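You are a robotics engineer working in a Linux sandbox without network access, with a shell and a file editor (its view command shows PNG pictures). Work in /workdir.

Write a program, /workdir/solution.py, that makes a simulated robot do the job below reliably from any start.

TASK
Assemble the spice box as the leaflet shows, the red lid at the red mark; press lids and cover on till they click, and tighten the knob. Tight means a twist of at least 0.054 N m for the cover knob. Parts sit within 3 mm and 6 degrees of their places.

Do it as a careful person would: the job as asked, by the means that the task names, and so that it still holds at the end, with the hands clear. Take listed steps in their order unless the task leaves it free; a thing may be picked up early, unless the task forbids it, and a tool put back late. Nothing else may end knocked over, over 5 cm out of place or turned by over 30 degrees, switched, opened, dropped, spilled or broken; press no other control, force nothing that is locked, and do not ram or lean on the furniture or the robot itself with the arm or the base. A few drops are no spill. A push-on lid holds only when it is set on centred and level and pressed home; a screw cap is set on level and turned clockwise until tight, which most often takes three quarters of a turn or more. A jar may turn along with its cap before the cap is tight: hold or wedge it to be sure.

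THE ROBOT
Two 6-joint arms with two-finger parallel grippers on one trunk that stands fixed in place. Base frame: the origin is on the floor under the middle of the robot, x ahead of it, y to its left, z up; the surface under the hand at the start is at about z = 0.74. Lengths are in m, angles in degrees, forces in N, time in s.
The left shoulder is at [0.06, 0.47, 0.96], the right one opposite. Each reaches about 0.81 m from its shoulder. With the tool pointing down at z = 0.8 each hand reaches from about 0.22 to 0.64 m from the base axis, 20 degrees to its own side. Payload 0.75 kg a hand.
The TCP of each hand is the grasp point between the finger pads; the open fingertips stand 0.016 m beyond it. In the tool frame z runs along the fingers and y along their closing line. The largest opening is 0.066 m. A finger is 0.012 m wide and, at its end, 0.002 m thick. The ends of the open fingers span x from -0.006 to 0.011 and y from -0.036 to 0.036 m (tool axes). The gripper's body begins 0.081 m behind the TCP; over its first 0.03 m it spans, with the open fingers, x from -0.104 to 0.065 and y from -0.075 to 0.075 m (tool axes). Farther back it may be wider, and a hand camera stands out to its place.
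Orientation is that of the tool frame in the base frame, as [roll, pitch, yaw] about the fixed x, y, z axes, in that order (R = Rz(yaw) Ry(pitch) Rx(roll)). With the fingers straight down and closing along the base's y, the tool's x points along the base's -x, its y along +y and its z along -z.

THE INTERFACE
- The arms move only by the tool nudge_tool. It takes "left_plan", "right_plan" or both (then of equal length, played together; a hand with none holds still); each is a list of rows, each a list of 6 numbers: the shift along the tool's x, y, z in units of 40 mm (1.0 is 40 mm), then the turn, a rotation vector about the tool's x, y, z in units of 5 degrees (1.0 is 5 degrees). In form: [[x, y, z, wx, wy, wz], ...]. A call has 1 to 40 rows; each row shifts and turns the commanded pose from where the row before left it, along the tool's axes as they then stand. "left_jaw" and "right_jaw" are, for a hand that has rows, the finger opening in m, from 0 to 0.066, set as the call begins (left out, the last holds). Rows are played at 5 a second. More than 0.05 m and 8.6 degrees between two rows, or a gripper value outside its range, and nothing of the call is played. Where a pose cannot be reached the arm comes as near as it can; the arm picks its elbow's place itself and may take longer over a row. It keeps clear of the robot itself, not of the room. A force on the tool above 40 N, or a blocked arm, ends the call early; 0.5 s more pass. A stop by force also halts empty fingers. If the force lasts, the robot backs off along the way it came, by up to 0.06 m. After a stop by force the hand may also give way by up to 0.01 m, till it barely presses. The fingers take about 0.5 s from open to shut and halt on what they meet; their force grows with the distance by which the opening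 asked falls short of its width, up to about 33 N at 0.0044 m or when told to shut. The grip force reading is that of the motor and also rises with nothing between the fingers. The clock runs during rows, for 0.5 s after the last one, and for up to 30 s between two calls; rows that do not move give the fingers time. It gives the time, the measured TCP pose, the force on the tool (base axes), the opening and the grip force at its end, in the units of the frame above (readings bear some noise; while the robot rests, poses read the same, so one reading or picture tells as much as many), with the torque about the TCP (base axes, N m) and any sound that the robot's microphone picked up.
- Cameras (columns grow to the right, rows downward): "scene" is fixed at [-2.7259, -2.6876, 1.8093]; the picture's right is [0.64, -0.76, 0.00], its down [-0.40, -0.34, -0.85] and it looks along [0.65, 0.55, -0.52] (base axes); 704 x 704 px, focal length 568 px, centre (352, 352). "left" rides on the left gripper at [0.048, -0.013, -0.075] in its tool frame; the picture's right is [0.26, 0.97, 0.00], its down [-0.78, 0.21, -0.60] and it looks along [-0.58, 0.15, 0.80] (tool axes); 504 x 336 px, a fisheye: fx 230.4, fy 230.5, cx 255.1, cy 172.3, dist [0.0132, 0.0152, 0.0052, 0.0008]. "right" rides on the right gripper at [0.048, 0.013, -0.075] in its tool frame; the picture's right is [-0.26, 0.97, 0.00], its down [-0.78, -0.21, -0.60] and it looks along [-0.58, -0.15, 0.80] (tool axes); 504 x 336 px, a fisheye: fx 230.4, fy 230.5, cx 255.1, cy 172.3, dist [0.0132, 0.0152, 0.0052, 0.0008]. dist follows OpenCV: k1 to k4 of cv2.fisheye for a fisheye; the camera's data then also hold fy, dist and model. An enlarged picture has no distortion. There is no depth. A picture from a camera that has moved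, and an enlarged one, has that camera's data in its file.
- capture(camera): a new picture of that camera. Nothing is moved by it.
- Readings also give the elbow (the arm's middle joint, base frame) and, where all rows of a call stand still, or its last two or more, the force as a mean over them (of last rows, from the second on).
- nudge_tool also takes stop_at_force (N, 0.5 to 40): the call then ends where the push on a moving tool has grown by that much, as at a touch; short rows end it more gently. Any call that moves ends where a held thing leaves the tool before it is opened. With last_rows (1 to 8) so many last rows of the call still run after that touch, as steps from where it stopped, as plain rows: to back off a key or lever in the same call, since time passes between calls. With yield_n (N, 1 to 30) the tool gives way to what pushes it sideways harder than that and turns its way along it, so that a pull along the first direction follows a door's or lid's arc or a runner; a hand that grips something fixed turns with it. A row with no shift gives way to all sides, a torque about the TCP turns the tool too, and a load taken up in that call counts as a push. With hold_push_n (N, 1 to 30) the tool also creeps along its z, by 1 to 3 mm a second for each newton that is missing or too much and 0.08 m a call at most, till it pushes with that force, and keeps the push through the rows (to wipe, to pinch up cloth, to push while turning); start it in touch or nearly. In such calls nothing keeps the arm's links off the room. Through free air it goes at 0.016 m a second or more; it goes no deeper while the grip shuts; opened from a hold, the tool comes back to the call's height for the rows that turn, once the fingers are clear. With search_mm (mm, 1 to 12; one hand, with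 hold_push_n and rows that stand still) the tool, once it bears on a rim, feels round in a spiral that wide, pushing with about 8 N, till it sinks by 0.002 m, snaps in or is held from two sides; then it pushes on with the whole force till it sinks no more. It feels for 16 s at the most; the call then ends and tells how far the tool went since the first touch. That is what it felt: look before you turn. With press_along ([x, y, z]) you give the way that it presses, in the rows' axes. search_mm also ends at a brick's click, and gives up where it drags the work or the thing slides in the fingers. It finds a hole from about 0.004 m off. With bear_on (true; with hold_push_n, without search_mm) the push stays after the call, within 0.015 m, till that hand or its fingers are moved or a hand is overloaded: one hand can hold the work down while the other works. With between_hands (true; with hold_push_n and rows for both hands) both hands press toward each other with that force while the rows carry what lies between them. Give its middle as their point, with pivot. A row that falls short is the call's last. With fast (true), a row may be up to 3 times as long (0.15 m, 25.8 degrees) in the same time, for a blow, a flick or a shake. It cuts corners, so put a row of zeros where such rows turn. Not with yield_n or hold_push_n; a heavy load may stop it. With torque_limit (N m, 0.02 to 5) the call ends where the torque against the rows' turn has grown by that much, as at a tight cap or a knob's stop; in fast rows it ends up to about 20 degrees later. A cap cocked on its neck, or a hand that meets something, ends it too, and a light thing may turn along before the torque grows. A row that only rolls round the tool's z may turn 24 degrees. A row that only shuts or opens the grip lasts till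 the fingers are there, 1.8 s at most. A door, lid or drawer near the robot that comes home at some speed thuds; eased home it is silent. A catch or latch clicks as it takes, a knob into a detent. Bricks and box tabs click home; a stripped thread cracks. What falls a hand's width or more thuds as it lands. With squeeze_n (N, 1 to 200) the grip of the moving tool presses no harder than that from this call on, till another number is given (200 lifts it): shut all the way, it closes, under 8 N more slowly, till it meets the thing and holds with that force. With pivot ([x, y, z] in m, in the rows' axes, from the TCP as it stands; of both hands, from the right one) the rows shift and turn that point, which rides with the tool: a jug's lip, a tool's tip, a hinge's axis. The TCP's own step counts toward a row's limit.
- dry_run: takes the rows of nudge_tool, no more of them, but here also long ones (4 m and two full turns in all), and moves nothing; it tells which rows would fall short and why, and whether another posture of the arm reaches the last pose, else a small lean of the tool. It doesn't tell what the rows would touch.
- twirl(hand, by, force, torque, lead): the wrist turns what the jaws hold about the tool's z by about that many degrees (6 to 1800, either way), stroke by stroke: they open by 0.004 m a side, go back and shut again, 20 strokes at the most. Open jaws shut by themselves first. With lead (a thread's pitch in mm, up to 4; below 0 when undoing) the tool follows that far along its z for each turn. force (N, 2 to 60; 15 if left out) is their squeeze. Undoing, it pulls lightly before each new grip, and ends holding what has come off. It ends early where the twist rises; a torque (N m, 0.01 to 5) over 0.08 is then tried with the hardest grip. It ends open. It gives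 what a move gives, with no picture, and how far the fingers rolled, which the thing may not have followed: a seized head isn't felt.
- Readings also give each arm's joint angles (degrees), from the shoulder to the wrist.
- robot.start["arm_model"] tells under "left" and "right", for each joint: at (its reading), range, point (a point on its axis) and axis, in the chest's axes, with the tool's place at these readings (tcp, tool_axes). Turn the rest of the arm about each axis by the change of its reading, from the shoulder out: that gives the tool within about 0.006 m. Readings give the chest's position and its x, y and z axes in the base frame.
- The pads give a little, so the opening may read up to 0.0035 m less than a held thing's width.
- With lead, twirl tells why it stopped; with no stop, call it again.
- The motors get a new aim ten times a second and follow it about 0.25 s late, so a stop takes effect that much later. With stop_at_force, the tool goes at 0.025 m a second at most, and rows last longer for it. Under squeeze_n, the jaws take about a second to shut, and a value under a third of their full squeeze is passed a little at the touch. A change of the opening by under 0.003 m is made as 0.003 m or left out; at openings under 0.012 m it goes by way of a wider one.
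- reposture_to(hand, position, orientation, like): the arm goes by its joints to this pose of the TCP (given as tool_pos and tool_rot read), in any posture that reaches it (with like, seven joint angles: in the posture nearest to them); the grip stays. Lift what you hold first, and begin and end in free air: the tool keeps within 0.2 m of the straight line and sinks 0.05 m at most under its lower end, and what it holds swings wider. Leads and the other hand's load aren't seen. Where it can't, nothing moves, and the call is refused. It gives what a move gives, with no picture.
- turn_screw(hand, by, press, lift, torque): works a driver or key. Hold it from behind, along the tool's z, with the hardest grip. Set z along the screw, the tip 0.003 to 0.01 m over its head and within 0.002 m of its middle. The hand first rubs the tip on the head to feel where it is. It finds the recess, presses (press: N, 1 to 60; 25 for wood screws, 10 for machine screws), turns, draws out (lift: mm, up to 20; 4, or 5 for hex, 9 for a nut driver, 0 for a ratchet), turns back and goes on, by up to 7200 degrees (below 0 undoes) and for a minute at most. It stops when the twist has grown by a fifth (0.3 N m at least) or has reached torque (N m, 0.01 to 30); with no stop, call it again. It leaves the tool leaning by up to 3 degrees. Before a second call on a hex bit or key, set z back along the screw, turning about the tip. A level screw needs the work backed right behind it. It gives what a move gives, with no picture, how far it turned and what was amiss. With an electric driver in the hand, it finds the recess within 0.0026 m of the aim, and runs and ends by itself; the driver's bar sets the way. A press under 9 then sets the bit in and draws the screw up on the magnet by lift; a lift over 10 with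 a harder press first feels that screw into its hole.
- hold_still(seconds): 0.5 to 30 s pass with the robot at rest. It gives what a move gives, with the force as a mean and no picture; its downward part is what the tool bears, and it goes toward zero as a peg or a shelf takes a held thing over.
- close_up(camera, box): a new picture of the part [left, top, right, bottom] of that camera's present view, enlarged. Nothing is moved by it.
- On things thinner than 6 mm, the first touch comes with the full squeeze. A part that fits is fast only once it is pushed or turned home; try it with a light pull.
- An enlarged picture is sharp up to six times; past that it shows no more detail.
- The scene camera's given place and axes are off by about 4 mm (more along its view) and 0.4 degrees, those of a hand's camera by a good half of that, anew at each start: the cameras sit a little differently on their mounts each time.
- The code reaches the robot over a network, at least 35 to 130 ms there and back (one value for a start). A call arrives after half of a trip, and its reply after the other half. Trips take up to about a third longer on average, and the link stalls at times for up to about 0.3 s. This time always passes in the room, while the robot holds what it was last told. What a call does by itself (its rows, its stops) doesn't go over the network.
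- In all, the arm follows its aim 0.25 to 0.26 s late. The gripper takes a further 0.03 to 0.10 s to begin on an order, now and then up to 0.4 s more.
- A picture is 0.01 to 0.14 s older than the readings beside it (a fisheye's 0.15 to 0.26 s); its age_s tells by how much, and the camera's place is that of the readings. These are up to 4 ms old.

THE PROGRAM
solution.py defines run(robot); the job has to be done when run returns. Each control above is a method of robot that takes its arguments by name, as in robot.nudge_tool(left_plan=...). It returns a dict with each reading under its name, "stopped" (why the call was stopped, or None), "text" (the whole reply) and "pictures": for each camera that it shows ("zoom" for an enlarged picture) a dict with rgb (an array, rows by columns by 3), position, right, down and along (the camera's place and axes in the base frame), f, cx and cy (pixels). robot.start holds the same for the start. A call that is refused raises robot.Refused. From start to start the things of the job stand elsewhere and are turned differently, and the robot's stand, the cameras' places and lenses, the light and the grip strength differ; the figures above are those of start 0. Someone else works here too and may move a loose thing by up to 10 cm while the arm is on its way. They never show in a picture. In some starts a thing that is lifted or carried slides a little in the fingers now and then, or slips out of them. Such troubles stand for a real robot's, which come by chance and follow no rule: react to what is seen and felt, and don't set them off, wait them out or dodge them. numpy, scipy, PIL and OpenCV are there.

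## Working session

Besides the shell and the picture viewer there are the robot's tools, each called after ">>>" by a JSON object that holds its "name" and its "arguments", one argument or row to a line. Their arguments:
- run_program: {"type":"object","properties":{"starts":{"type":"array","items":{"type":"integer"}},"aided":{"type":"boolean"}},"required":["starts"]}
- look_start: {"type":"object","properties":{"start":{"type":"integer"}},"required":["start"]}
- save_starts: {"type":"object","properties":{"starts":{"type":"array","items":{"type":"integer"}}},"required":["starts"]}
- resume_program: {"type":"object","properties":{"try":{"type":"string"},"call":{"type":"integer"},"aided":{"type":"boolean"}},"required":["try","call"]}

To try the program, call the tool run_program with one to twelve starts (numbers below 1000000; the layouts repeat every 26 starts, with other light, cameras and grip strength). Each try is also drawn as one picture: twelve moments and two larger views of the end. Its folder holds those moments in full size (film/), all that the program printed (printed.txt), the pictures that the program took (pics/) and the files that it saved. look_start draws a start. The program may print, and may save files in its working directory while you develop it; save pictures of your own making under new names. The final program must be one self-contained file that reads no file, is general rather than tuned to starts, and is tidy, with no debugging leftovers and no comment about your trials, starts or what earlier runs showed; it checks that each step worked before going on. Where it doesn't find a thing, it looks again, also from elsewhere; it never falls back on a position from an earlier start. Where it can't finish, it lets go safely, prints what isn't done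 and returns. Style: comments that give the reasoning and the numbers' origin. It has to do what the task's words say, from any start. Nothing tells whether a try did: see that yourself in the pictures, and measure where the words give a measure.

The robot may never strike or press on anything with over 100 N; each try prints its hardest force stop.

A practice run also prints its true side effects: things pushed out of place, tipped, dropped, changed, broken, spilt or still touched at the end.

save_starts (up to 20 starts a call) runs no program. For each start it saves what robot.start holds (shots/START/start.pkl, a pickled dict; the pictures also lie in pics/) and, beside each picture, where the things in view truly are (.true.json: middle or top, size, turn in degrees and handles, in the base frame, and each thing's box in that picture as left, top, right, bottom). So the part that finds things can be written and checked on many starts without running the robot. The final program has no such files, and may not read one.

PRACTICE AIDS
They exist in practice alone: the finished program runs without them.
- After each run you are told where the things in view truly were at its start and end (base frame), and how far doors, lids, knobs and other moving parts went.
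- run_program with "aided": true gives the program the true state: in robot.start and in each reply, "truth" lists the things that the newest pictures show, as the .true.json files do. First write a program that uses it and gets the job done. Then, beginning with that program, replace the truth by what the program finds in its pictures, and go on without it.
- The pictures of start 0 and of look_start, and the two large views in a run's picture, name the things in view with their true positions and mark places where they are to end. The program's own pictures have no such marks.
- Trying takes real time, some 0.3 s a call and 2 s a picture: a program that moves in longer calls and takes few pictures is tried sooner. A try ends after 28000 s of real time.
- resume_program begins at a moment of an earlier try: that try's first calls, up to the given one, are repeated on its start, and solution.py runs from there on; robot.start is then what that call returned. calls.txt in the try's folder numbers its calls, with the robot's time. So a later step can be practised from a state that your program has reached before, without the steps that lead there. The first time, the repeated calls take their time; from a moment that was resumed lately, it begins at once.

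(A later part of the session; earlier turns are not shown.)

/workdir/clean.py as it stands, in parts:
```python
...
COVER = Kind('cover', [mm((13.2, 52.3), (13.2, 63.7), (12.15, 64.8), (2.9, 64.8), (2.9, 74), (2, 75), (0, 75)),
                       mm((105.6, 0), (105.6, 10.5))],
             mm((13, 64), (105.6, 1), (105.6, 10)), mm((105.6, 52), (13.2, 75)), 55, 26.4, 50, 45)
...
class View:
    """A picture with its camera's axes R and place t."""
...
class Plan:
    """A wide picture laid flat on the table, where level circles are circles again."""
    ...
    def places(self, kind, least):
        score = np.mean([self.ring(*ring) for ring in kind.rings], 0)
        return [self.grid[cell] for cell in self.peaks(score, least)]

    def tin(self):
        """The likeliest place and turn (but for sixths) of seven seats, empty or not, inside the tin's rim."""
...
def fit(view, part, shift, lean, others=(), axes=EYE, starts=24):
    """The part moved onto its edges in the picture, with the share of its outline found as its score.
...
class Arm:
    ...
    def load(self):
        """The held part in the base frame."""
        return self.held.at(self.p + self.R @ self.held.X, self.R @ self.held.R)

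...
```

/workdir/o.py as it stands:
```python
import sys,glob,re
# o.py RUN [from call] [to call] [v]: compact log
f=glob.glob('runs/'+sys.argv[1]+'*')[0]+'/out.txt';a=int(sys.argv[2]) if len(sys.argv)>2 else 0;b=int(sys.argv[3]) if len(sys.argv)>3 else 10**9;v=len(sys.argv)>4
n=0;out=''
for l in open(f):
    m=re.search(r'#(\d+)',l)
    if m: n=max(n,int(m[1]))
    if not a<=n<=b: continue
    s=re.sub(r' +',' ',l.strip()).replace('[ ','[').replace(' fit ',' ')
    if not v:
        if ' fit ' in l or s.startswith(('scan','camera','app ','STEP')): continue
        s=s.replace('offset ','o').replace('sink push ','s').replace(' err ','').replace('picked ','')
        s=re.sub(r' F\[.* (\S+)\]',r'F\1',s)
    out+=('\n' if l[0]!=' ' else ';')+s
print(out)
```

>>> {"name": "run_program", "arguments": {
  "starts": [5,8,9,10,11,12,13,26,27,28,29,30],
  "aided": true
}}

```text
start 5: the program did not end by itself; ended at 107 s after 72 calls; force stops 0; side effects: none; picture: runs/035_start5/film.png
truly, at the start (base frame, m): spice tin middle [0.43, 0.048, 0.756], turned -90.0 degrees; spice cup middle [0.301, 0.211, 0.762], turned 67.0 degrees; spice cup middle [0.519, 0.427, 0.762], turned 1.0 degrees; spice cup middle [0.342, 0.316, 0.762], turned -34.0 degrees; spice cup middle [0.442, 0.202, 0.762], turned 175.0 degrees; spice cup middle [0.446, 0.44, 0.762], turned 167.0 degrees; spice cup middle [0.513, 0.208, 0.762], turned -178.0 degrees; spice cup middle [0.604, 0.421, 0.762], turned -79.0 degrees; red cup lid middle [0.597, -0.045, 0.751], turned -96.0 degrees; yellow cup lid middle [0.627, 0.265, 0.751], turned -75.0 degrees; green cup lid middle [0.667, -0.256, 0.751], turned 35.0 degrees; black cup lid middle [0.605, 0.043, 0.751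], turned -120.0 degrees; white cup lid middle [0.466, 0.333, 0.751], turned 150.0 degrees; blue cup lid middle [0.59, 0.155, 0.751], turned -88.0 degrees; orange cup lid middle [0.579, -0.148, 0.751], turned 48.0 degrees; clear cover middle [0.399, -0.192, 0.777], turned -85.0 degrees
truly, at the end (base frame, m): spice tin middle [0.43, 0.048, 0.756], turned -90.0 degrees; spice cup middle [0.301, 0.211, 0.762], turned 67.0 degrees; spice cup middle [0.519, 0.427, 0.762], turned 1.0 degrees; spice cup middle [0.342, 0.316, 0.762], turned -34.0 degrees; spice cup middle [0.442, 0.202, 0.762], turned 175.0 degrees; spice cup middle [0.446, 0.44, 0.762], turned 167.0 degrees; spice cup middle [0.513, 0.208, 0.762], turned -178.0 degrees; spice cup middle [0.604, 0.421, 0.762], turned -79.0 degrees; red cup lid middle [0.597, -0.045, 0.751], turned -96.0 degrees; yellow cup lid middle [0.627, 0.265, 0.751], turned -75.0 degrees; green cup lid middle [0.667, -0.256, 0.751], turned 35.0 degrees; black cup lid middle [0.605, 0.043, 0.751], turned -120.0 degrees; white cup lid middle [0.466, 0.333, 0.751], turned 150.0 degrees; blue cup lid middle [0.59, 0.155, 0.751], turned -88.0 degrees; orange cup lid middle [0.579, -0.148, 0.751], turned 48.0 degrees; clear cover middle [0.399, -0.192, 0.777], turned -85.0 degrees

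start 8: the simulator could not run this start; take another

start 9: the program ran to its end; ended at 1151 s after 507 calls; force stops 0; side effects: none; picture: runs/035_start9/film.png
truly, at the start (base frame, m): spice tin middle [0.445, -0.04, 0.756], turned -90.0 degrees; spice cup middle [0.34, 0.116, 0.762], turned -128.0 degrees; spice cup middle [0.343, 0.202, 0.762], turned -64.0 degrees; spice cup middle [0.408, 0.338, 0.762], turned 5.0 degrees; spice cup middle [0.651, 0.158, 0.762], turned -54.0 degrees; spice cup middle [0.431, 0.182, 0.762], turned -67.0 degrees; spice cup middle [0.591, 0.337, 0.762], turned -30.0 degrees; spice cup middle [0.517, 0.241, 0.762], turned -114.0 degrees; red cup lid middle [0.614, -0.113, 0.751], turned -94.0 degrees; yellow cup lid middle [0.535, 0.16, 0.751], turned 106.0 degrees; green cup lid middle [0.629, -0.352, 0.751], turned -102.0 degrees; black cup lid middle [0.62, -0.032, 0.751], turned 87.0 degrees; white cup lid middle [0.662, 0.245, 0.751], turned 152.0 degrees; blue cup lid middle [0.619, 0.049, 0.751], turned -66.0 degrees; orange cup lid middle [0.588, -0.226, 0.751], turned -36.0 degrees; clear cover middle [0.397, -0.285, 0.777], turned -96.0 degrees
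truly, at the end (base frame, m): spice tin middle [0.441, -0.044, 0.756], turned -94.0 degrees; spice cup middle [0.468, -0.103, 0.766], turned -135.0 degrees; spice cup middle [0.377, -0.04, 0.766], turned -64.0 degrees; spice cup middle [0.413, 0.013, 0.766], turned -41.0 degrees; spice cup middle [0.504, -0.05, 0.766], turned -100.0 degrees; spice cup middle [0.441, -0.045, 0.766], turned -88.0 degrees; spice cup middle [0.477, 0.008, 0.766], turned -88.0 degrees; spice cup middle [0.405, -0.098, 0.766], turned -118.0 degrees; red cup lid middle [0.377, -0.04, 0.794], turned -78.0 degrees; yellow cup lid middle [0.405, -0.098, 0.794], turned 97.0 degrees; green cup lid middle [0.468, -0.103, 0.794], turned -77.0 degrees; black cup lid middle [0.504, -0.05, 0.794], turned 59.0 degrees; white cup lid middle [0.477, 0.008, 0.794], turned 120.0 degrees; blue cup lid middle [0.413, 0.013, 0.794], turned -107.0 degrees; orange cup lid middle [0.441, -0.045, 0.794], turned -16.0 degrees; clear cover middle [0.441, -0.044, 0.798], turned -82.0 degrees
outer cup 2: the cup is not to be seen where it was
The spice box is assembled.
calls 507 cpu 146

start 10: the simulator could not run this start; take another

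start 11: the program ran to its end; ended at 1194 s after 516 calls; force stops 0; side effects: none; picture: runs/035_start11/film.png
truly, at the start (base frame, m): spice tin middle [0.412, 0.022, 0.756], turned -90.0 degrees; spice cup middle [0.335, 0.181, 0.762], turned -96.0 degrees; spice cup middle [0.335, 0.261, 0.762], turned -58.0 degrees; spice cup middle [0.54, 0.261, 0.762], turned -131.0 degrees; spice cup middle [0.313, 0.346, 0.762], turned -14.0 degrees; spice cup middle [0.434, 0.261, 0.762], turned 138.0 degrees; spice cup middle [0.466, 0.372, 0.762], turned -153.0 degrees; spice cup middle [0.566, 0.388, 0.762], turned -44.0 degrees; red cup lid middle [0.609, -0.061, 0.751], turned -90.0 degrees; yellow cup lid middle [0.567, 0.166, 0.751], turned 110.0 degrees; green cup lid middle [0.586, -0.31, 0.751], turned 108.0 degrees; black cup lid middle [0.56, 0.02, 0.751], turned -91.0 degrees; white cup lid middle [0.66, 0.3, 0.751], turned -6.0 degrees; blue cup lid middle [0.596, 0.091, 0.751], turned -90.0 degrees; orange cup lid middle [0.645, -0.149, 0.751], turned -114.0 degrees; clear cover middle [0.416, -0.234, 0.777], turned -11.0 degrees
truly, at the end (base frame, m): spice tin middle [0.412, 0.019, 0.756], turned -93.0 degrees; spice cup middle [0.412, 0.02, 0.766], turned -104.0 degrees; spice cup middle [0.377, -0.033, 0.766], turned -86.0 degrees; spice cup middle [0.475, 0.016, 0.766], turned -145.0 degrees; spice cup middle [0.348, 0.023, 0.766], turned -37.0 degrees; spice cup middle [0.441, -0.037, 0.766], turned 111.0 degrees; spice cup middle [0.447, 0.072, 0.766], turned 156.0 degrees; spice cup middle [0.382, 0.076, 0.766], turned -99.0 degrees; red cup lid middle [0.348, 0.023, 0.794], turned -70.0 degrees; yellow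 cup lid middle [0.377, -0.033, 0.794], turned 83.0 degrees; green cup lid middle [0.441, -0.037, 0.794], turned 136.0 degrees; black cup lid middle [0.475, 0.016, 0.794], turned -67.0 degrees; white cup lid middle [0.447, 0.072, 0.794], turned -38.0 degrees; blue cup lid middle [0.382, 0.076, 0.794], turned -108.0 degrees; orange cup lid middle [0.412, 0.02, 0.794], turned -94.0 degrees; clear cover middle [0.412, 0.019, 0.798], turned 6.0 degrees
the green lid: the lid is not to be seen where it was
The spice box is assembled.
calls 516 cpu 148

start 12: the program did not end by itself; ended at 203 s after 151 calls; force stops 0; side effects: none; picture: runs/035_start12/film.png
truly, at the start (base frame, m): spice tin middle [0.449, -0.049, 0.756], turned -88.0 degrees; spice cup middle [0.295, 0.1, 0.762], turned 103.0 degrees; spice cup middle [0.304, 0.206, 0.762], turned -68.0 degrees; spice cup middle [0.708, 0.265, 0.762], turned 20.0 degrees; spice cup middle [0.4, 0.125, 0.762], turned 83.0 degrees; spice cup middle [0.497, 0.227, 0.762], turned -148.0 degrees; spice cup middle [0.589, 0.319, 0.762], turned 22.0 degrees; spice cup middle [0.399, 0.253, 0.762], turned -162.0 degrees; red cup lid middle [0.626, -0.114, 0.751], turned -97.0 degrees; yellow cup lid middle [0.589, 0.129, 0.751], turned 153.0 degrees; green cup lid middle [0.601, -0.272, 0.751], turned 96.0 degrees; black cup lid middle [0.601, -0.036, 0.751], turned -92.0 degrees; white cup lid middle [0.504, 0.121, 0.751], turned 141.0 degrees; blue cup lid middle [0.602, 0.052, 0.751], turned -90.0 degrees; orange cup lid middle [0.602, -0.182, 0.751], turned -90.0 degrees; clear cover middle [0.402, -0.289, 0.777], turned -86.0 degrees
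truly, at the end (base frame, m): spice tin middle [0.449, -0.049, 0.756], turned -88.0 degrees; spice cup middle [0.449, -0.048, 0.766], turned 83.0 degrees; spice cup middle [0.304, 0.206, 0.762], turned -68.0 degrees; spice cup middle [0.708, 0.265, 0.762], turned 20.0 degrees; spice cup middle [0.4, 0.125, 0.762], turned 83.0 degrees; spice cup middle [0.497, 0.227, 0.762], turned -148.0 degrees; spice cup middle [0.589, 0.319, 0.762], turned 22.0 degrees; spice cup middle [0.399, 0.253, 0.762], turned -162.0 degrees; yellow cup lid middle [0.589, 0.129, 0.751], turned 153.0 degrees; green cup lid middle [0.601, -0.272, 0.751], turned 96.0 degrees; black cup lid middle [0.601, -0.036, 0.751], turned -92.0 degrees; white cup lid middle [0.504, 0.121, 0.751], turned 141.0 degrees; blue cup lid middle [0.602, 0.052, 0.751], turned -90.0 degrees; clear cover middle [0.402, -0.289, 0.777], turned -86.0 degrees; drum handle middle [0.445, 0.47, 0.778], turned -90.0 degrees; long rubber pad middle [0.385, 0.47, 0.757], turned -90.0 degrees

start 13: the program ran to its end; ended at 1122 s after 492 calls; force stops 0; side effects: none; picture: runs/035_start13/film.png
truly, at the start (base frame, m): spice tin middle [0.375, 0.047, 0.756], turned -87.0 degrees; spice cup middle [0.254, 0.215, 0.762], turned -39.0 degrees; spice cup middle [0.25, 0.354, 0.762], turned 29.0 degrees; spice cup middle [0.613, 0.425, 0.762], turned -158.0 degrees; spice cup middle [0.377, 0.275, 0.762], turned -104.0 degrees; spice cup middle [0.24, 0.458, 0.762], turned 169.0 degrees; spice cup middle [0.403, 0.414, 0.762], turned -130.0 degrees; spice cup middle [0.49, 0.226, 0.762], turned 155.0 degrees; red cup lid middle [0.597, -0.014, 0.751], turned -82.0 degrees; yellow cup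 lid middle [0.509, 0.319, 0.751], turned -53.0 degrees; green cup lid middle [0.537, -0.198, 0.751], turned 96.0 degrees; black cup lid middle [0.559, 0.061, 0.751], turned -85.0 degrees; white cup lid middle [0.68, 0.297, 0.751], turned -84.0 degrees; blue cup lid middle [0.595, 0.167, 0.751], turned -105.0 degrees; orange cup lid middle [0.593, -0.092, 0.751], turned -72.0 degrees; clear cover middle [0.38, -0.185, 0.777], turned -90.0 degrees
truly, at the end (base frame, m): spice tin middle [0.375, 0.047, 0.756], turned -91.0 degrees; spice cup middle [0.343, 0.101, 0.766], turned -83.0 degrees; spice cup middle [0.342, -0.008, 0.766], turned -14.0 degrees; spice cup middle [0.407, 0.102, 0.766], turned 137.0 degrees; spice cup middle [0.405, -0.009, 0.766], turned -130.0 degrees; spice cup middle [0.31, 0.048, 0.766], turned 119.0 degrees; spice cup middle [0.439, 0.046, 0.766], turned -172.0 degrees; spice cup middle [0.374, 0.046, 0.766], turned 127.0 degrees; red cup lid middle [0.31, 0.048, 0.794], turned -42.0 degrees; yellow cup lid middle [0.342, -0.008, 0.794], turned -97.0 degrees; green cup lid middle [0.405, -0.009, 0.794], turned 126.0 degrees; black cup lid middle [0.439, 0.046, 0.794], turned -96.0 degrees; white cup lid middle [0.407, 0.102, 0.794], turned -118.0 degrees; blue cup lid middle [0.343, 0.101, 0.794], turned -132.0 degrees; orange cup lid middle [0.374, 0.046, 0.794], turned -51.0 degrees; clear cover middle [0.375, 0.047, 0.798], turned -76.0 degrees
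The spice box is assembled.
calls 492 cpu 142

start 26: the program ran to its end; ended at 1117 s after 499 calls; force stops 0; side effects: none; picture: runs/035_start26/film.png
truly, at the start (base frame, m): spice tin middle [0.406, 0.015, 0.756], turned -91.0 degrees; spice cup middle [0.331, 0.172, 0.762], turned 104.0 degrees; spice cup middle [0.476, 0.222, 0.762], turned 6.0 degrees; spice cup middle [0.561, 0.364, 0.762], turned -8.0 degrees; spice cup middle [0.244, 0.273, 0.762], turned -89.0 degrees; spice cup middle [0.244, 0.171, 0.762], turned 20.0 degrees; spice cup middle [0.326, 0.284, 0.762], turned 157.0 degrees; spice cup middle [0.454, 0.296, 0.762], turned 158.0 degrees; red cup lid middle [0.594, -0.09, 0.751], turned -41.0 degrees; yellow cup lid middle [0.558, 0.164, 0.751], turned -93.0 degrees; green cup lid middle [0.624, -0.288, 0.751], turned -92.0 degrees; black cup lid middle [0.557, -0.007, 0.751], turned -91.0 degrees; white cup lid middle [0.575, 0.283, 0.751], turned -89.0 degrees; blue cup lid middle [0.596, 0.088, 0.751], turned -79.0 degrees; orange cup lid middle [0.575, -0.182, 0.751], turned -147.0 degrees; clear cover middle [0.386, -0.227, 0.777], turned -86.0 degrees
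truly, at the end (base frame, m): spice tin middle [0.404, 0.013, 0.756], turned -96.0 degrees; spice cup middle [0.403, 0.012, 0.766], turned 94.0 degrees; spice cup middle [0.43, -0.046, 0.766], turned -20.0 degrees; spice cup middle [0.441, 0.065, 0.766], turned -68.0 degrees; spice cup middle [0.34, 0.019, 0.766], turned -128.0 degrees; spice cup middle [0.377, 0.071, 0.766], turned -39.0 degrees; spice cup middle [0.366, -0.04, 0.766], turned 122.0 degrees; spice cup middle [0.468, 0.006, 0.766], turned 139.0 degrees; red cup lid middle [0.34, 0.019, 0.794], turned -25.0 degrees; yellow cup lid middle [0.366, -0.04, 0.794], turned -123.0 degrees; green cup lid middle [0.43, -0.046, 0.794], turned -66.0 degrees; black cup lid middle [0.468, 0.006, 0.794], turned -101.0 degrees; white cup lid middle [0.441, 0.065, 0.794], turned -122.0 degrees; blue cup lid middle [0.377, 0.071, 0.794], turned -101.0 degrees; orange cup lid middle [0.403, 0.012, 0.794], turned -124.0 degrees; clear cover middle [0.404, 0.013, 0.798], turned -74.0 degrees
The spice box is assembled.
calls 499 cpu 134

start 27: the program ran to its end; ended at 1102 s after 477 calls; force stops 0; side effects: none; picture: runs/035_start27/film.png
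truly, at the start (base frame, m): spice tin middle [0.391, 0.001, 0.756], turned -88.0 degrees; spice cup middle [0.353, 0.209, 0.762], turned 95.0 degrees; spice cup middle [0.371, 0.295, 0.762], turned -122.0 degrees; spice cup middle [0.509, 0.354, 0.762], turned -157.0 degrees; spice cup middle [0.276, 0.264, 0.762], turned -107.0 degrees; spice cup middle [0.423, 0.383, 0.762], turned -57.0 degrees; spice cup middle [0.613, 0.34, 0.762], turned 67.0 degrees; spice cup middle [0.478, 0.162, 0.762], turned 47.0 degrees; red cup lid middle [0.55, -0.071, 0.751], turned 81.0 degrees; yellow cup lid middle [0.573, 0.185, 0.751], turned -83.0 degrees; green cup lid middle [0.597, -0.32, 0.751], turned 26.0 degrees; black cup lid middle [0.557, 0.012, 0.751], turned -12.0 degrees; white cup lid middle [0.504, 0.26, 0.751], turned -9.0 degrees; blue cup lid middle [0.574, 0.097, 0.751], turned -71.0 degrees; orange cup lid middle [0.575, -0.148, 0.751], turned -95.0 degrees; clear cover middle [0.405, -0.245, 0.777], turned -91.0 degrees
truly, at the end (base frame, m): spice tin middle [0.389, -0.001, 0.756], turned -90.0 degrees; spice cup middle [0.422, -0.056, 0.766], turned 109.0 degrees; spice cup middle [0.42, 0.055, 0.766], turned -164.0 degrees; spice cup middle [0.452, 0.0, 0.766], turned -173.0 degrees; spice cup middle [0.325, 0.0, 0.766], turned -117.0 degrees; spice cup middle [0.356, -0.056, 0.766], turned -126.0 degrees; spice cup middle [0.356, 0.054, 0.766], turned 23.0 degrees; spice cup middle [0.388, -0.001, 0.766], turned 27.0 degrees; red cup lid middle [0.325, 0.0, 0.794], turned 99.0 degrees; yellow cup lid middle [0.356, -0.056, 0.794], turned -116.0 degrees; green cup lid middle [0.422, -0.056, 0.794], turned 57.0 degrees; black cup lid middle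 [0.452, 0.0, 0.794], turned -21.0 degrees; white cup lid middle [0.42, 0.055, 0.794], turned -36.0 degrees; blue cup lid middle [0.356, 0.054, 0.794], turned -91.0 degrees; orange cup lid middle [0.388, -0.001, 0.794], turned -74.0 degrees; clear cover middle [0.389, -0.001, 0.798], turned -71.0 degrees
The spice box is assembled.
calls 477 cpu 138

start 28: the program ran to its end; ended at 1090 s after 467 calls; force stops 0; side effects: none; picture: runs/035_start28/film.png
truly, at the start (base frame, m): spice tin middle [0.445, -0.04, 0.756], turned -90.0 degrees; spice cup middle [0.432, 0.329, 0.762], turned 156.0 degrees; spice cup middle [0.35, 0.128, 0.762], turned 11.0 degrees; spice cup middle [0.66, 0.326, 0.762], turned -51.0 degrees; spice cup middle [0.447, 0.141, 0.762], turned -9.0 degrees; spice cup middle [0.525, 0.148, 0.762], turned -95.0 degrees; spice cup middle [0.345, 0.333, 0.762], turned -66.0 degrees; spice cup middle [0.467, 0.247, 0.762], turned -129.0 degrees; red cup lid middle [0.625, -0.123, 0.751], turned -88.0 degrees; yellow cup lid middle [0.644, 0.112, 0.751], turned -12.0 degrees; green cup lid middle [0.559, -0.346, 0.751], turned 171.0 degrees; black cup lid middle [0.641, -0.044, 0.751], turned 46.0 degrees; white cup lid middle [0.553, 0.245, 0.751], turned -80.0 degrees; blue cup lid middle [0.639, 0.04, 0.751], turned -89.0 degrees; orange cup lid middle [0.553, -0.189, 0.751], turned -81.0 degrees; clear cover middle [0.398, -0.32, 0.777], turned -89.0 degrees
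truly, at the end (base frame, m): spice tin middle [0.434, -0.05, 0.756], turned -94.0 degrees; spice cup middle [0.37, -0.046, 0.766], turned 123.0 degrees; spice cup middle [0.462, -0.109, 0.766], turned 6.0 degrees; spice cup middle [0.47, 0.003, 0.766], turned -114.0 degrees; spice cup middle [0.435, -0.051, 0.766], turned -27.0 degrees; spice cup middle [0.498, -0.056, 0.766], turned -81.0 degrees; spice cup middle [0.406, 0.007, 0.766], turned -108.0 degrees; spice cup middle [0.398, -0.104, 0.766], turned -134.0 degrees; red cup lid middle [0.37, -0.046, 0.794], turned -71.0 degrees; yellow cup lid middle [0.398, -0.104, 0.794], turned -43.0 degrees; green cup lid middle [0.462, -0.109, 0.794], turned -166.0 degrees; black cup lid middle [0.498, -0.056, 0.794], turned 29.0 degrees; white cup lid middle [0.47, 0.003, 0.794], turned -108.0 degrees; blue cup lid middle [0.406, 0.007, 0.794], turned -141.0 degrees; orange cup lid middle [0.435, -0.051, 0.794], turned -67.0 degrees; clear cover middle [0.434, -0.05, 0.798], turned -69.0 degrees
The spice box is assembled.
calls 467 cpu 137

start 29: the program did not end by itself; ended at 117 s after 99 calls; force stops 0; side effects: none; picture: runs/035_start29/film.png
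truly, at the start (base frame, m): spice tin middle [0.458, -0.044, 0.756], turned -91.0 degrees; spice cup middle [0.326, 0.338, 0.762], turned -81.0 degrees; spice cup middle [0.436, 0.154, 0.762], turned 53.0 degrees; spice cup middle [0.58, 0.285, 0.762], turned 97.0 degrees; spice cup middle [0.528, 0.128, 0.762], turned 53.0 degrees; spice cup middle [0.579, 0.215, 0.762], turned 93.0 degrees; spice cup middle [0.455, 0.288, 0.762], turned 125.0 degrees; spice cup middle [0.342, 0.178, 0.762], turned -41.0 degrees; red cup lid middle [0.631, -0.129, 0.751], turned -162.0 degrees; yellow cup lid middle [0.617, 0.112, 0.751], turned -84.0 degrees; green cup lid middle [0.689, -0.335, 0.751], turned -132.0 degrees; black cup lid middle [0.609, -0.039, 0.751], turned -99.0 degrees; white cup lid middle [0.655, 0.252, 0.751], turned -21.0 degrees; blue cup lid middle [0.623, 0.032, 0.751], turned -90.0 degrees; orange cup lid middle [0.591, -0.263, 0.751], turned -113.0 degrees; clear cover middle [0.409, -0.304, 0.777], turned -100.0 degrees
truly, at the end (base frame, m): spice tin middle [0.458, -0.044, 0.756], turned -91.0 degrees; spice cup middle [0.326, 0.338, 0.762], turned -81.0 degrees; spice cup middle [0.436, 0.154, 0.762], turned 53.0 degrees; spice cup middle [0.58, 0.285, 0.762], turned 97.0 degrees; spice cup middle [0.528, 0.128, 0.762], turned 53.0 degrees; spice cup middle [0.579, 0.215, 0.762], turned 93.0 degrees; spice cup middle [0.455, 0.288, 0.762], turned 125.0 degrees; spice cup middle [0.342, 0.178, 0.762], turned -41.0 degrees; red cup lid middle [0.631, -0.129, 0.751], turned -162.0 degrees; yellow cup lid middle [0.617, 0.112, 0.751], turned -84.0 degrees; green cup lid middle [0.689, -0.335, 0.751], turned -132.0 degrees; black cup lid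 middle [0.609, -0.039, 0.751], turned -99.0 degrees; white cup lid middle [0.655, 0.252, 0.751], turned -21.0 degrees; blue cup lid middle [0.623, 0.032, 0.751], turned -90.0 degrees; orange cup lid middle [0.591, -0.263, 0.751], turned -113.0 degrees; clear cover middle [0.409, -0.304, 0.777], turned -100.0 degrees

start 30: the program ran to its end; ended at 1307 s after 600 calls; force stops 0; side effects: none; picture: runs/035_start30/film.png
truly, at the start (base frame, m): spice tin middle [0.411, 0.069, 0.756], turned -95.0 degrees; spice cup middle [0.452, 0.314, 0.762], turned 73.0 degrees; spice cup middle [0.312, 0.258, 0.762], turned -85.0 degrees; spice cup middle [0.308, 0.34, 0.762], turned -68.0 degrees; spice cup middle [0.501, 0.233, 0.762], turned 128.0 degrees; spice cup middle [0.613, 0.41, 0.762], turned 51.0 degrees; spice cup middle [0.411, 0.403, 0.762], turned -100.0 degrees; spice cup middle [0.527, 0.321, 0.762], turned -83.0 degrees; red cup lid middle [0.632, -0.018, 0.751], turned -63.0 degrees; yellow cup lid middle [0.611, 0.235, 0.751], turned -167.0 degrees; green cup lid middle [0.572, -0.224, 0.751], turned -78.0 degrees; black cup lid middle [0.62, 0.065, 0.751], turned -79.0 degrees; white cup lid middle [0.656, 0.316, 0.751], turned 176.0 degrees; blue cup lid middle [0.649, 0.149, 0.751], turned -67.0 degrees; orange cup lid middle [0.584, -0.133, 0.751], turned -99.0 degrees; clear cover middle [0.405, -0.186, 0.777], turned -94.0 degrees
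truly, at the end (base frame, m): spice tin middle [0.408, 0.068, 0.756], turned -96.0 degrees; spice cup middle [0.471, 0.061, 0.766], turned 61.0 degrees; spice cup middle [0.433, 0.01, 0.766], turned -97.0 degrees; spice cup middle [0.369, 0.017, 0.766], turned -99.0 degrees; spice cup middle [0.407, 0.068, 0.766], turned 105.0 degrees; spice cup middle [0.445, 0.119, 0.766], turned -5.0 degrees; spice cup middle [0.382, 0.127, 0.766], turned -176.0 degrees; spice cup middle [0.344, 0.076, 0.766], turned -119.0 degrees; red cup lid middle [0.344, 0.076, 0.794], turned -21.0 degrees; yellow cup lid middle [0.369, 0.017, 0.794], turned 158.0 degrees; green cup lid middle [0.433, 0.01, 0.794], turned -54.0 degrees; black cup lid middle [0.471, 0.061, 0.794], turned -108.0 degrees; white cup lid middle [0.445, 0.119, 0.794], turned 148.0 degrees; blue cup lid middle [0.382, 0.127, 0.794], turned -105.0 degrees; orange cup lid middle [0.407, 0.068, 0.794], turned -76.0 degrees; clear cover middle [0.408, 0.068, 0.798], turned -58.0 degrees
outer cup 3: the cup left the fingers
outer cup 4: the cup is not to be seen where it was
the cover: the cover left the fingers
The spice box is assembled.
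calls 600 cpu 165
```

```bash
cd /workdir && for s in 5 12 29 8 10; do echo "== $s"; ls runs/035_start$s 2>&1 | head -20 | tr '\n' ' '; echo; tail -n 5 runs/035_start$s/printed.txt 2>&1; tail -n 3 runs/035_start$s/calls.txt 2>&1 | cut -c1-250; tail -n 4 runs/035_start$s/out.txt 2>&1 | cut -c1-250; done; df -h /workdir /tmp | cat; free -g; nproc; du -sh runs
```

```text
== 5
calls.txt film film.png out.txt pics printed.txt solution.py state_0.pkl 
70 106.0 s close_up
71 106.2 s close_up
72 106.4 s close_up
== 12
calls.txt film film.png out.txt pics printed.txt solution.py state_0.pkl state_119.pkl state_148.pkl 
149 197.0 s nudge_tool
150 197.3 s close_up
151 203.1 s nudge_tool
    #109 fit cup 0.11 v1.0 d[-0.8  7.4  0.3] lean[-0.4  0.1] T[-36 115   0]
  scan #110 left
    #112 fit cup 0.14 v0.8 d[ 3.8 -3.4 -0.5] lean[ 0.5 -0.2] T[ 183 -258   -1]
    #113 fit cup 0.06 v1.0 d[ 5.9  1.3 -3.7] lean[-0.5 -0.6] T[  38 -172   -4]
== 29
calls.txt film film.png out.txt pics printed.txt solution.py state_0.pkl 
97 113.3 s close_up
98 116.8 s nudge_tool
99 116.9 s capture
== 8
out.txt pics printed.txt solution.py state_0.pkl state_116.pkl state_138.pkl state_156.pkl state_184.pkl state_204.pkl state_222.pkl state_71.pkl state_92.pkl 
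tail: cannot open 'runs/035_start8/calls.txt' for reading: No such file or directory
    #172 fit cup 0.36 v0.8 d[ 0.0  0.0 -0.0] lean[-0.1  0.4] T[-2  0  0]
  offset [ 1.3 -0.2  6.0]
  app [-1.4  0.9 -1.8] trim [  4 -16 -24  12  16 -15] q [ 41  41  78   4  53 -38] way [1 1]
    #174 fit tin 0.33 v0.5 d[-0.0  0.1  0.5] lean[ 0.1 -0.1] T[-2  0  0]
== 10
out.txt pics printed.txt solution.py state_0.pkl state_118.pkl state_138.pkl state_158.pkl state_186.pkl state_204.pkl state_230.pkl state_290.pkl state_71.pkl state_95.pkl 
tail: cannot open 'runs/035_start10/calls.txt' for reading: No such file or directory
    #268 fit blue 0.43 v1.0 d[-1.7  0.1 -0.9] lean[0.1 0.2] T[-5  1 -1]
SURVEYED #268 missing []
PLAN #268 white [635 413] left c0.6 20/10 
    #271 fit white 0.49 v1.0 d[ 4.9 -1.8  2.4] lean[-0.0  0.1] T[ 0 -3  2]
Filesystem      Size  Used Avail Use% Mounted on
/dev/vda        252G  5.5G   76G   7% /
/dev/vda        252G  5.5G   76G   7% /
               total        used        free      shared  buff/cache   available
Mem:               3           0           3           0           0           3
Swap:              0           0           0
2
3.5G	runs
```

```bash
cd /workdir; (dmesg 2>&1 | grep -i -E "oom|killed" | tail -n 8); cat /sys/fs/cgroup/memory.events 2>/dev/null; uptime; ps aux --sort=-rss | head -5 | cut -c1-160; for s in 5 8 9 10 11 12 13 26 27 28 29 30; do echo "$s $(stat -c %y runs/035_start$s/state_0.pkl | cut -c12-19) -> last pic $(ls -t runs/035_start$s/pics | head -1) $(stat -c %y runs/035_start$s/pics/$(ls -t runs/035_start$s/pics | head -1) | cut -c12-19)"; done; grep -c "" src/p3.py; grep -n "FOUND, STILL" src/p3.py
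```

```text
 12:20:26 up 12:14,  0 users,  load average: 0.00, 0.00, 0.00
USER       PID %CPU %MEM    VSZ   RSS TTY      STAT START   TIME COMMAND
root         1  0.3  0.3  65744 13892 ?        S<Ll 00:05   2:20 /process_api --firecracker-init --addr 0.0.0.0:2024 --max-ws-buffer-size 32768 --block-local-co
agent    24649  0.0  0.1   7112  4232 ?        R    12:20   0:00 ps aux --sort=-rss
agent      434  0.0  0.0   6060  3500 ?        Ss   00:05   0:00 bash /dev/fd/3
5 09:52:48 -> last pic 000_left.json 00:00:00
8 09:53:17 -> last pic 000_left.json 00:00:00
9 09:53:20 -> last pic 000_left.json 00:00:00
10 09:53:17 -> last pic 000_left.json 00:00:00
11 09:52:48 -> last pic 000_left.json 00:00:00
12 09:52:48 -> last pic 000_left.json 00:00:00
13 09:53:20 -> last pic 000_left.json 00:00:00
26 09:53:04 -> last pic 000_left.json 00:00:00
27 09:53:04 -> last pic 000_left.json 00:00:00
28 09:53:04 -> last pic 000_left.json 00:00:00
29 09:52:48 -> last pic 000_left.json 00:00:00
30 09:53:01 -> last pic 000_left.json 00:00:00
566
21:FOUND, STILL_THERE = 0.18, 0.06
```

```bash
cd /workdir && python3 o.py 035_start30 | grep -n -E -B2 -A4 "left the tool" | cut -c1-420; cat dv.py
```

```text
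6-PLAN #93 cup [311 258] left c0.7 10/0;s0[-2.1 -1.1 -0.0]F2.3;w46.4 held [8.3 0.0 49.4];o[-1.8 0.5 42.2];o[-0.4 1.8 3.2];o[-0.4 0.2 3.9];s0[-0.4 -0.2 0.7]F1.2;o[-0.9 0.3 0.8];s0[-0.9 0.1 0.8]F4.4
7-PLAN #113 cup [450 314] left c1.5 10/0;s0[-0.3 -0.6 -0.6]F1.5;w47.7 held [9.6 0.0 49.1];o[-1.4 0.2 41.7];o[0.7 0.4 5.1];s0[-0.4 0.4 0.4]F3.6;o[-0.8 0.5 1.2];s0[-0.6 0.2 1.2]F4.9
8:PLAN #131 cup [525 321] left c1.6 15/0;s0[0.4 -0.6 0.9]F2.2;#138 stopped in row 5 (left hand): the held thing left the tool
9-outer cup 3: the cup left the fingers
10-SURVEY #143
11-SURVEYED #191 missing []
12-PLAN #191 cup [307 339] left c1.6 5/0;s0[-0.0 -0.3 -0.2]F1.9;w46.9 held [6.8 -0.0 48.9];o[-5.6 0.2 40.3];o[0.2 0.8 5.2];s0[-0.7 0.3 0.9]F4.2;o[-0.9 0.3 1.2];s0[-0.7 -0.0 1.2]F3.9
--
25-PLAN #416 yellow [610 236] left c0.3 10/0;s0[0.4 0.3 1.6]F1.3;w13.7 held [7.3 0.1 31.1];o[2.6 -2.5 33.6];o[0.3 1.0 6.3];o[0.2 0.6 4.4];s8[-0.1 0.4 0.5]F9.7;s18[0.2 -0.1 0.4]F18.0;#433 heard: snap;s28[-0.4 0.3 -1.0]F21.2;s0[-0.3 -0.0 0.4]F5.8
26-PLAN #437 red [634 -19] right c2.8 45/0;s0[1.0 0.5 1.3]F2.5;w13.7 held [19.4 -0.1 25.6];o[5.4 0.6 35.2];o[0.4 -0.9 2.8];s8[-0.5 -0.6 0.2]F9.1;#452 heard: snap;s18[-0.6 -0.2 -0.9]F14.5;s0[-0.3 0.6 -0.1]F4.0
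27:PLAN #456 cover [406 -188] right c0.5 25/-20;s0[-0.2 -0.4 -0.1]F3.3;w25.3 held [29.2 -0.7 66.6];#465 stopped in row 4 (right hand): the held thing left the tool
28-the cover: the cover left the fingers
29-SURVEY #472
30-SURVEYED #502 missing []
31-PLAN #502 cover [409 -192] right c1.0 25/-40;s0[-1.6 0.2 -0.6]F3.7;w25.3 held [27.8 -0.3 67.1];o[0.5 -0.6 39.4];o[-0.6 -2.8 1.6];o[1.0 -0.7 2.2];o[-0.5 -0.2 3.3];s8[0.3 0.1 -0.5]F3.4;s18[0.6 0.2 -1.7]F13.1;#521 heard: snap;s28[1.2 0.3 -2.2]F18.6;s0[1.2 0.3 -1.2]F6.4
import numpy as np, cv2, pickle
from scipy.spatial.transform import Rotation as Rot
np.set_printoptions(suppress=True,linewidth=160,precision=4)
def load(d):
    L=pickle.load(open(d+'/log.pkl' if d.startswith('runs') else __import__('glob').glob('runs/'+d+'*')[0]+'/log.pkl','rb'))
    for n,k,r in L:
        for c,p in r['pictures'].items():
            if 'png' in p: p['rgb']=cv2.imdecode(p['png'],1)[:,:,::-1].copy()
    return L
def camR(p):
    M=np.array([p['right'],p['down'],p['along']]).T
    u,s,v=np.linalg.svd(M);return u@v
def proj(p,X):
    X=np.asarray(X,float)
    if 'dist' in p:
        r=np.hypot(X[...,0],X[...,1])+1e-12;t=np.arctan2(r,X[...,2]);k=p['dist'];t2=t*t
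        d=t*(1+t2*(k[0]+t2*(k[1]+t2*(k[2]+t2*k[3]))))/r
        return np.stack([p['cx']-.5+p['f']*d*X[...,0],p['cy']-.5+p['fy']*d*X[...,1]],-1)
    return np.stack([p['cx']-.5+p['f']*X[...,0]/X[...,2],p['cy']-.5+p['f']*X[...,1]/X[...,2]],-1)
def circ(c,r,n=72):
    a=np.linspace(0,2*np.pi,n,endpoint=False)
    return np.array(c)+r*np.stack([np.cos(a),np.sin(a),0*a],1)
def draw(im,p,R,t,X,col,s=1):
    uv=proj(p,(X-t)@R)
    for u in uv:
        if abs(u).max()<5000: cv2.circle(im,(int(round(((u[0]+.5)*s-.5)*16)),int(round(((u[1]+.5)*s-.5)*16))),10,col,-1,cv2.LINE_AA,4)
```

```bash
cd /workdir && cat > t35.py <<'EOF'
import resource, pickle, time
def rss(s): print(s, resource.getrusage(0).ru_maxrss//1024, 'MB')
from clean import *
rss('import')
st=pickle.load(open('shots/1/start.pkl','rb'))
v=View(st['pictures']['right']); rss('view')
p=Plan(v); rss('plan')
t=p.tin(); rss('tin')
p.places(COVER,.22); rss('places')
fit(v,t[0],4,3); rss('fit')
EOF
python3 t35.py; ls -la runs/035_start30/log.pkl runs/035_start30/fits.pkl; grep -h "left the tool" runs/03[1-5]*/out.txt | sort | uniq -c; for d in runs/034_start7 runs/035_start30; do grep -h -B6 "left the tool" $d/out.txt | cut -c1-150; done
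```

```text
import 90 MB
view 99 MB
plan 172 MB
tin 203 MB
places 203 MB
fit 203 MB
-rw-r--r-- 1 agent agent   206366 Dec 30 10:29 runs/035_start30/fits.pkl
-rw-r--r-- 1 agent agent 19067461 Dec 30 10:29 runs/035_start30/log.pkl
      1    #138 stopped in row 5 (left hand): the held thing left the tool
      1    #245 stopped in row 9 (left hand): the held thing left the tool
      1    #465 stopped in row 4 (right hand): the held thing left the tool
  app [-0.5  0.3 -3.0] trim [ 12 -54  28 -18  15  10] q [ 26  19 117   1  35  -1] way [1 1]
    #240 fit cup 0.53 d[0.5 0.3 0.0] lean[-0.6 -0.1] T[1 2 1]
  sink push 0 err [ 0.1 -0.8  1.2] F[ 1.8 -0.7  2.8]
    #244 fit cup 0.53 d[ 0.2  0.1 -0.3] lean[-0.5 -0.3] T[0 2 2]
    #244 fit cup 0.44 d[-0.0 -0.0 -0.0] lean[ 0.2 -0.2] T[0 2 2]
  picked w47.2 held [10.2  0.2 50.7]
   #245 stopped in row 9 (left hand): the held thing left the tool
STEP #131 outer cup 3
PLAN #131 cup [525 321] left c1.6 15/0 
    #133 fit cup 0.33 v1.0 d[2.3 2.0 0.7] lean[-0.2  0.0] T[0 2 1]
  app [-0.5 -0.2 -1.7] trim [  2   3 -55 -48  55  46] q [17 30 99  2 36  2] way [1 1]
    #135 fit cup 0.33 v1.0 d[0.9 0.2 0.1] lean[-0.4  0.0] T[1 2 1]
  sink push 0 err [ 0.4 -0.6  0.9] F[ 0.0 -1.0  2.2]
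   #138 stopped in row 5 (left hand): the held thing left the tool
--
  sink push 0 err [-0.2 -0.4 -0.1] F[ 0.6 -0.1  3.3]
    #464 fit cover 0.43 v0.7 d[ 1.0 -0.2  0.3] lean[0.4 0.3] T[0 3 2] tilt1
    #464 fit cover 0.53 v0.4 d[-0.8 -0.5  0.2] lean[0.8 0.7] T[-1  3  2] tilt1
    #464 fit cover 0.01 v0.6 d[ 0.0 -0.0  0.0] lean[0.5 0.5] T[-1  3  1] tilt1
    #464 fit cover 0.18 v0.4 d[ 0.0 -0.0  0.0] lean[0.5 0.5] T[-1  3  1] tilt1
  picked w25.3 held [29.2 -0.7 66.6]
   #465 stopped in row 4 (right hand): the held thing left the tool
```

```bash
cd /workdir && cat > t36.py <<'EOF'
# in-hand slides: the change of the held part's pose in the tool frame between pick and the seat, from the truth
import sys,glob,pickle,numpy as np
from scipy.spatial.transform import Rotation as Rot
for d in sorted(sum((glob.glob('runs/%s_*'%a) for a in sys.argv[1:]),[])):
    try: L=pickle.load(open(d+'/log.pkl','rb'))
    except Exception: continue
    for i,(n,k,r) in enumerate(L):
        if 'left the tool' in r.get('text',''):
            h='left' if 'left_plan' in k else 'right'
            print(d,i,'rows',len(k[h+'_plan']),r['stopped'],'from',L[i-1][2].get(h+'_tool_pos') or L[i-2][2].get(h+'_tool_pos'),'at',r[h+'_tool_pos'],'w',r[h+'_gripper_width'], [l for l in r['text'].split('\n') if 'heard' in l])
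EOF
python3 t36.py 031 032 033 034 035; for s in 9 11 13 26 27 28 30; do python3 o.py 035_start$s | grep -o -E "^PLAN #[0-9]+ [a-z]+|w[0-9.]+ held \[[^]]*\];o\[[^]]*\]" | paste - - | awk '{print}' | sed -E 's/PLAN #//; s/w[0-9.]+ held \[[^]]*\];//' | tr '\t\n' ' ;' ; echo; done
```

```text
runs/034_start7 245 rows 20 stopped in row 9 (left hand): the held thing left the tool; the commanded pose is now the measured one from [0.411, 0.2998, 0.8112] at [0.4216, 0.1719, 0.8603] w 0.0 []
runs/035_start30 138 rows 5 stopped in row 5 (left hand): the held thing left the tool; the commanded pose is now the measured one from [0.5284, 0.3212, 0.7923] at [0.5288, 0.3219, 0.8144] w 0.0 []
runs/035_start30 465 rows 17 stopped in row 4 (right hand): the held thing left the tool; the commanded pose is now the measured one from [0.4017, -0.1858, 0.8279] at [0.403, -0.1822, 0.9028] w 0.0 []
75 cup o[-1.2 1.2 42.6];98 cup o[1.7 1.8 48.7];117 cup PLAN #163 cup;o[4.7 -0.9 48.2] 182 cup;o[-0.5 -5.1 49.1] 202 cup;o[-5.0 -3.2 49.5] 226 cup;o[-2.2 3.7 41.4] 244 cup;o[-4.7 -0.9 47.7] 262 white;o[-2.7 0.4 23.5] 282 black;o[-4.0 3.9 35.8] 310 green;o[2.6 -0.7 29.5] 332 orange;o[1.9 2.7 30.3] 351 blue;o[-0.3 -5.7 31.9] 371 yellow;o[-0.3 2.1 28.9] 396 red;o[-2.6 1.1 30.5] 416 cover;o[-1.7 -2.8 36.8] 436 knob;o[1.2 3.9 33.5] ;
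102 cup o[-2.2 -1.5 44.3];124 cup o[-4.8 -1.2 44.8];144 cup o[0.4 -2.6 45.6];164 cup o[-1.6 0.8 39.2];188 cup o[0.2 0.4 40.0];208 cup o[-2.6 1.5 40.4];230 cup o[1.3 -1.6 45.5];248 white o[-0.6 -2.9 26.4];269 black o[-3.2 0.7 32.1];289 green PLAN #327 green;o[0.1 3.0 27.5] 346 orange;o[-0.2 0.6 32.7] 367 blue;o[1.4 -5.1 36.5] 388 yellow;o[-1.7 -2.6 27.4] 408 red;o[2.2 -0.5 30.7] 427 cover;o[-2.7 0.3 40.2] 447 knob;o[-1.0 1.9 32.6] ;
115 cup o[-1.7 -1.5 47.4];133 cup o[-6.1 3.0 42.0];151 cup o[-1.6 0.2 41.0];177 cup o[-5.3 3.2 42.9];197 cup o[3.5 -4.4 47.4];215 cup o[-4.1 2.6 44.2];235 cup o[3.4 2.3 42.8];255 white o[3.4 -1.7 30.8];276 black o[-1.9 -1.9 28.6];296 green o[-1.0 1.7 31.5];316 orange o[1.7 2.3 35.4];337 blue o[3.2 -3.2 30.9];359 yellow o[-4.1 -2.0 32.2];379 red o[9.3 -0.5 30.5];400 cover o[-8.2 2.2 38.1];423 knob o[-3.4 1.2 28.8];
104 cup o[-0.7 -0.3 45.5];122 cup o[-5.3 -0.3 44.7];142 cup o[-2.8 -2.1 42.1];162 cup o[-2.1 0.3 40.5];188 cup o[-3.0 -2.5 46.5];208 cup o[0.7 5.1 36.0];228 cup o[0.6 1.0 44.3];248 white o[1.4 0.3 29.3];267 black o[-0.9 1.4 30.6];289 green o[-3.9 0.3 24.6];312 orange o[-1.3 5.9 33.3];336 blue o[-0.2 -3.1 31.1];355 yellow o[1.4 -2.6 36.4];374 red o[-0.9 2.8 26.7];407 cover o[-2.4 -0.1 40.6];430 knob o[-1.2 -0.8 30.0];
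101 cup o[-3.7 -3.3 46.4];121 cup o[-1.5 2.4 42.3];141 cup o[-3.4 -0.9 40.4];159 cup o[-3.3 -0.7 43.9];177 cup o[-2.2 2.7 40.1];197 cup o[-2.0 4.6 40.9];221 cup o[2.9 1.2 47.6];241 white o[-2.2 -0.3 28.8];264 black o[-1.0 4.0 23.8];284 green o[-1.7 1.9 32.9];306 orange o[-1.3 3.7 31.5];326 blue o[3.3 0.3 25.2];348 yellow o[0.6 -2.2 32.9];369 red o[-0.5 1.0 30.2];388 cover o[-3.6 -0.5 37.4];407 knob o[-0.7 2.9 28.9];
74 cup o[-2.8 0.3 43.6];93 cup o[3.9 -5.2 50.8];116 cup o[-5.7 4.3 40.3];135 cup o[-5.4 -5.8 45.4];155 cup o[-1.0 -4.5 51.7];175 cup o[-1.7 -1.7 40.8];195 cup o[-2.2 -1.6 43.7];215 white o[-0.9 -0.4 31.8];236 black o[-7.5 1.1 29.7];260 green o[6.2 4.5 30.0];281 orange o[-3.5 4.1 30.0];301 blue o[3.5 2.5 31.8];323 yellow o[-0.3 -1.1 31.5];348 red o[-2.5 0.4 35.5];373 cover o[-1.4 1.9 37.8];396 knob o[-0.3 2.2 31.1];
74 cup o[-1.2 -1.1 46.5];93 cup o[-1.8 0.5 42.2];113 cup o[-1.4 0.2 41.7];131 cup PLAN #191 cup;o[-5.6 0.2 40.3] 209 cup;253 cup o[-2.2 -2.6 47.1];272 cup o[0.1 -0.6 44.7];292 cup o[-3.2 -1.2 44.6];312 white o[-0.4 -1.0 25.6];331 black o[-3.4 -5.8 29.3];350 green o[2.3 5.8 33.5];371 orange o[-0.4 -1.2 30.9];392 blue o[-0.3 -1.6 33.4];416 yellow o[2.6 -2.5 33.6];437 red o[5.4 0.6 35.2];456 cover PLAN #502 cover;o[0.5 -0.6 39.4] 525 knob;o[-0.1 2.4 32.8] ;
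```

```bash
cd /workdir && cat > t37.py <<'EOF'
# in-hand fits that moved the part by over 1.5 mm or 2.5 degrees
import sys,glob,pickle,numpy as np
from scipy.spatial.transform import Rotation as Rot
for d in sorted(sum((glob.glob('runs/%s_*'%a) for a in sys.argv[1:]),[])):
    try: F=pickle.load(open(d+'/fits.pkl','rb'))
    except Exception: continue
    out=[]
    for i,(n,vR,vt,name,X,R,sol,sc,X0,R0,shift,lean,axes,oth) in enumerate(F):
        if np.shape(shift)==(3,) and shift[1]==0.25 and shift[0]>=3:
            dd=(X-X0)@axes*1000; a=np.degrees(Rot.from_matrix(R@R0.T).as_rotvec())@axes
            k=F[i+(3 if name=='cover' else 1)][7]
            if (np.linalg.norm(dd)>2 or np.linalg.norm(a)>3) and sc>k+0.06: out.append('#%d %s d%s a%.0f %.2f/%.2f'%(n,name,dd.round().astype(int)[[0,2]],a[1],sc,k))
    print(d[5:],'; '.join(out))
EOF
python3 t37.py 034 035; sed -n 1,400p runs/035_start30/calls.txt | sed -n '136,141p'
```

```text
034_start2 #210 cup d[1 2] a1 0.51/0.43
034_start4 
034_start6 #173 cup d[-2  2] a0 0.41/0.11
034_start7 #636 lid d[ 0 -2] a3 0.64/0.30
035_start11 #198 cup d[2 2] a1 0.32/-0.00; #338 lid d[1 3] a0 0.46/0.05
035_start13 
035_start26 #218 cup d[1 3] a0 0.34/0.05; #385 lid d[2 3] a0 0.43/-0.01; #396 lid d[-4 -3] a-6 0.38/0.03
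035_start27 #337 lid d[2 6] a0 0.47/0.02
035_start28 #102 cup d[0 2] a1 0.24/0.04
035_start30 #322 lid d[1 5] a0 0.38/0.04; #446 lid d[-2  0] a-0 0.58/0.01; #533 knob d[-2  0] a-0 0.53/-0.02
035_start9 
136 188.2 s nudge_tool
137 189.8 s nudge_tool
138 191.3 s nudge_tool
139 192.8 s nudge_tool
140 194.8 s nudge_tool
141 198.6 s nudge_tool
```

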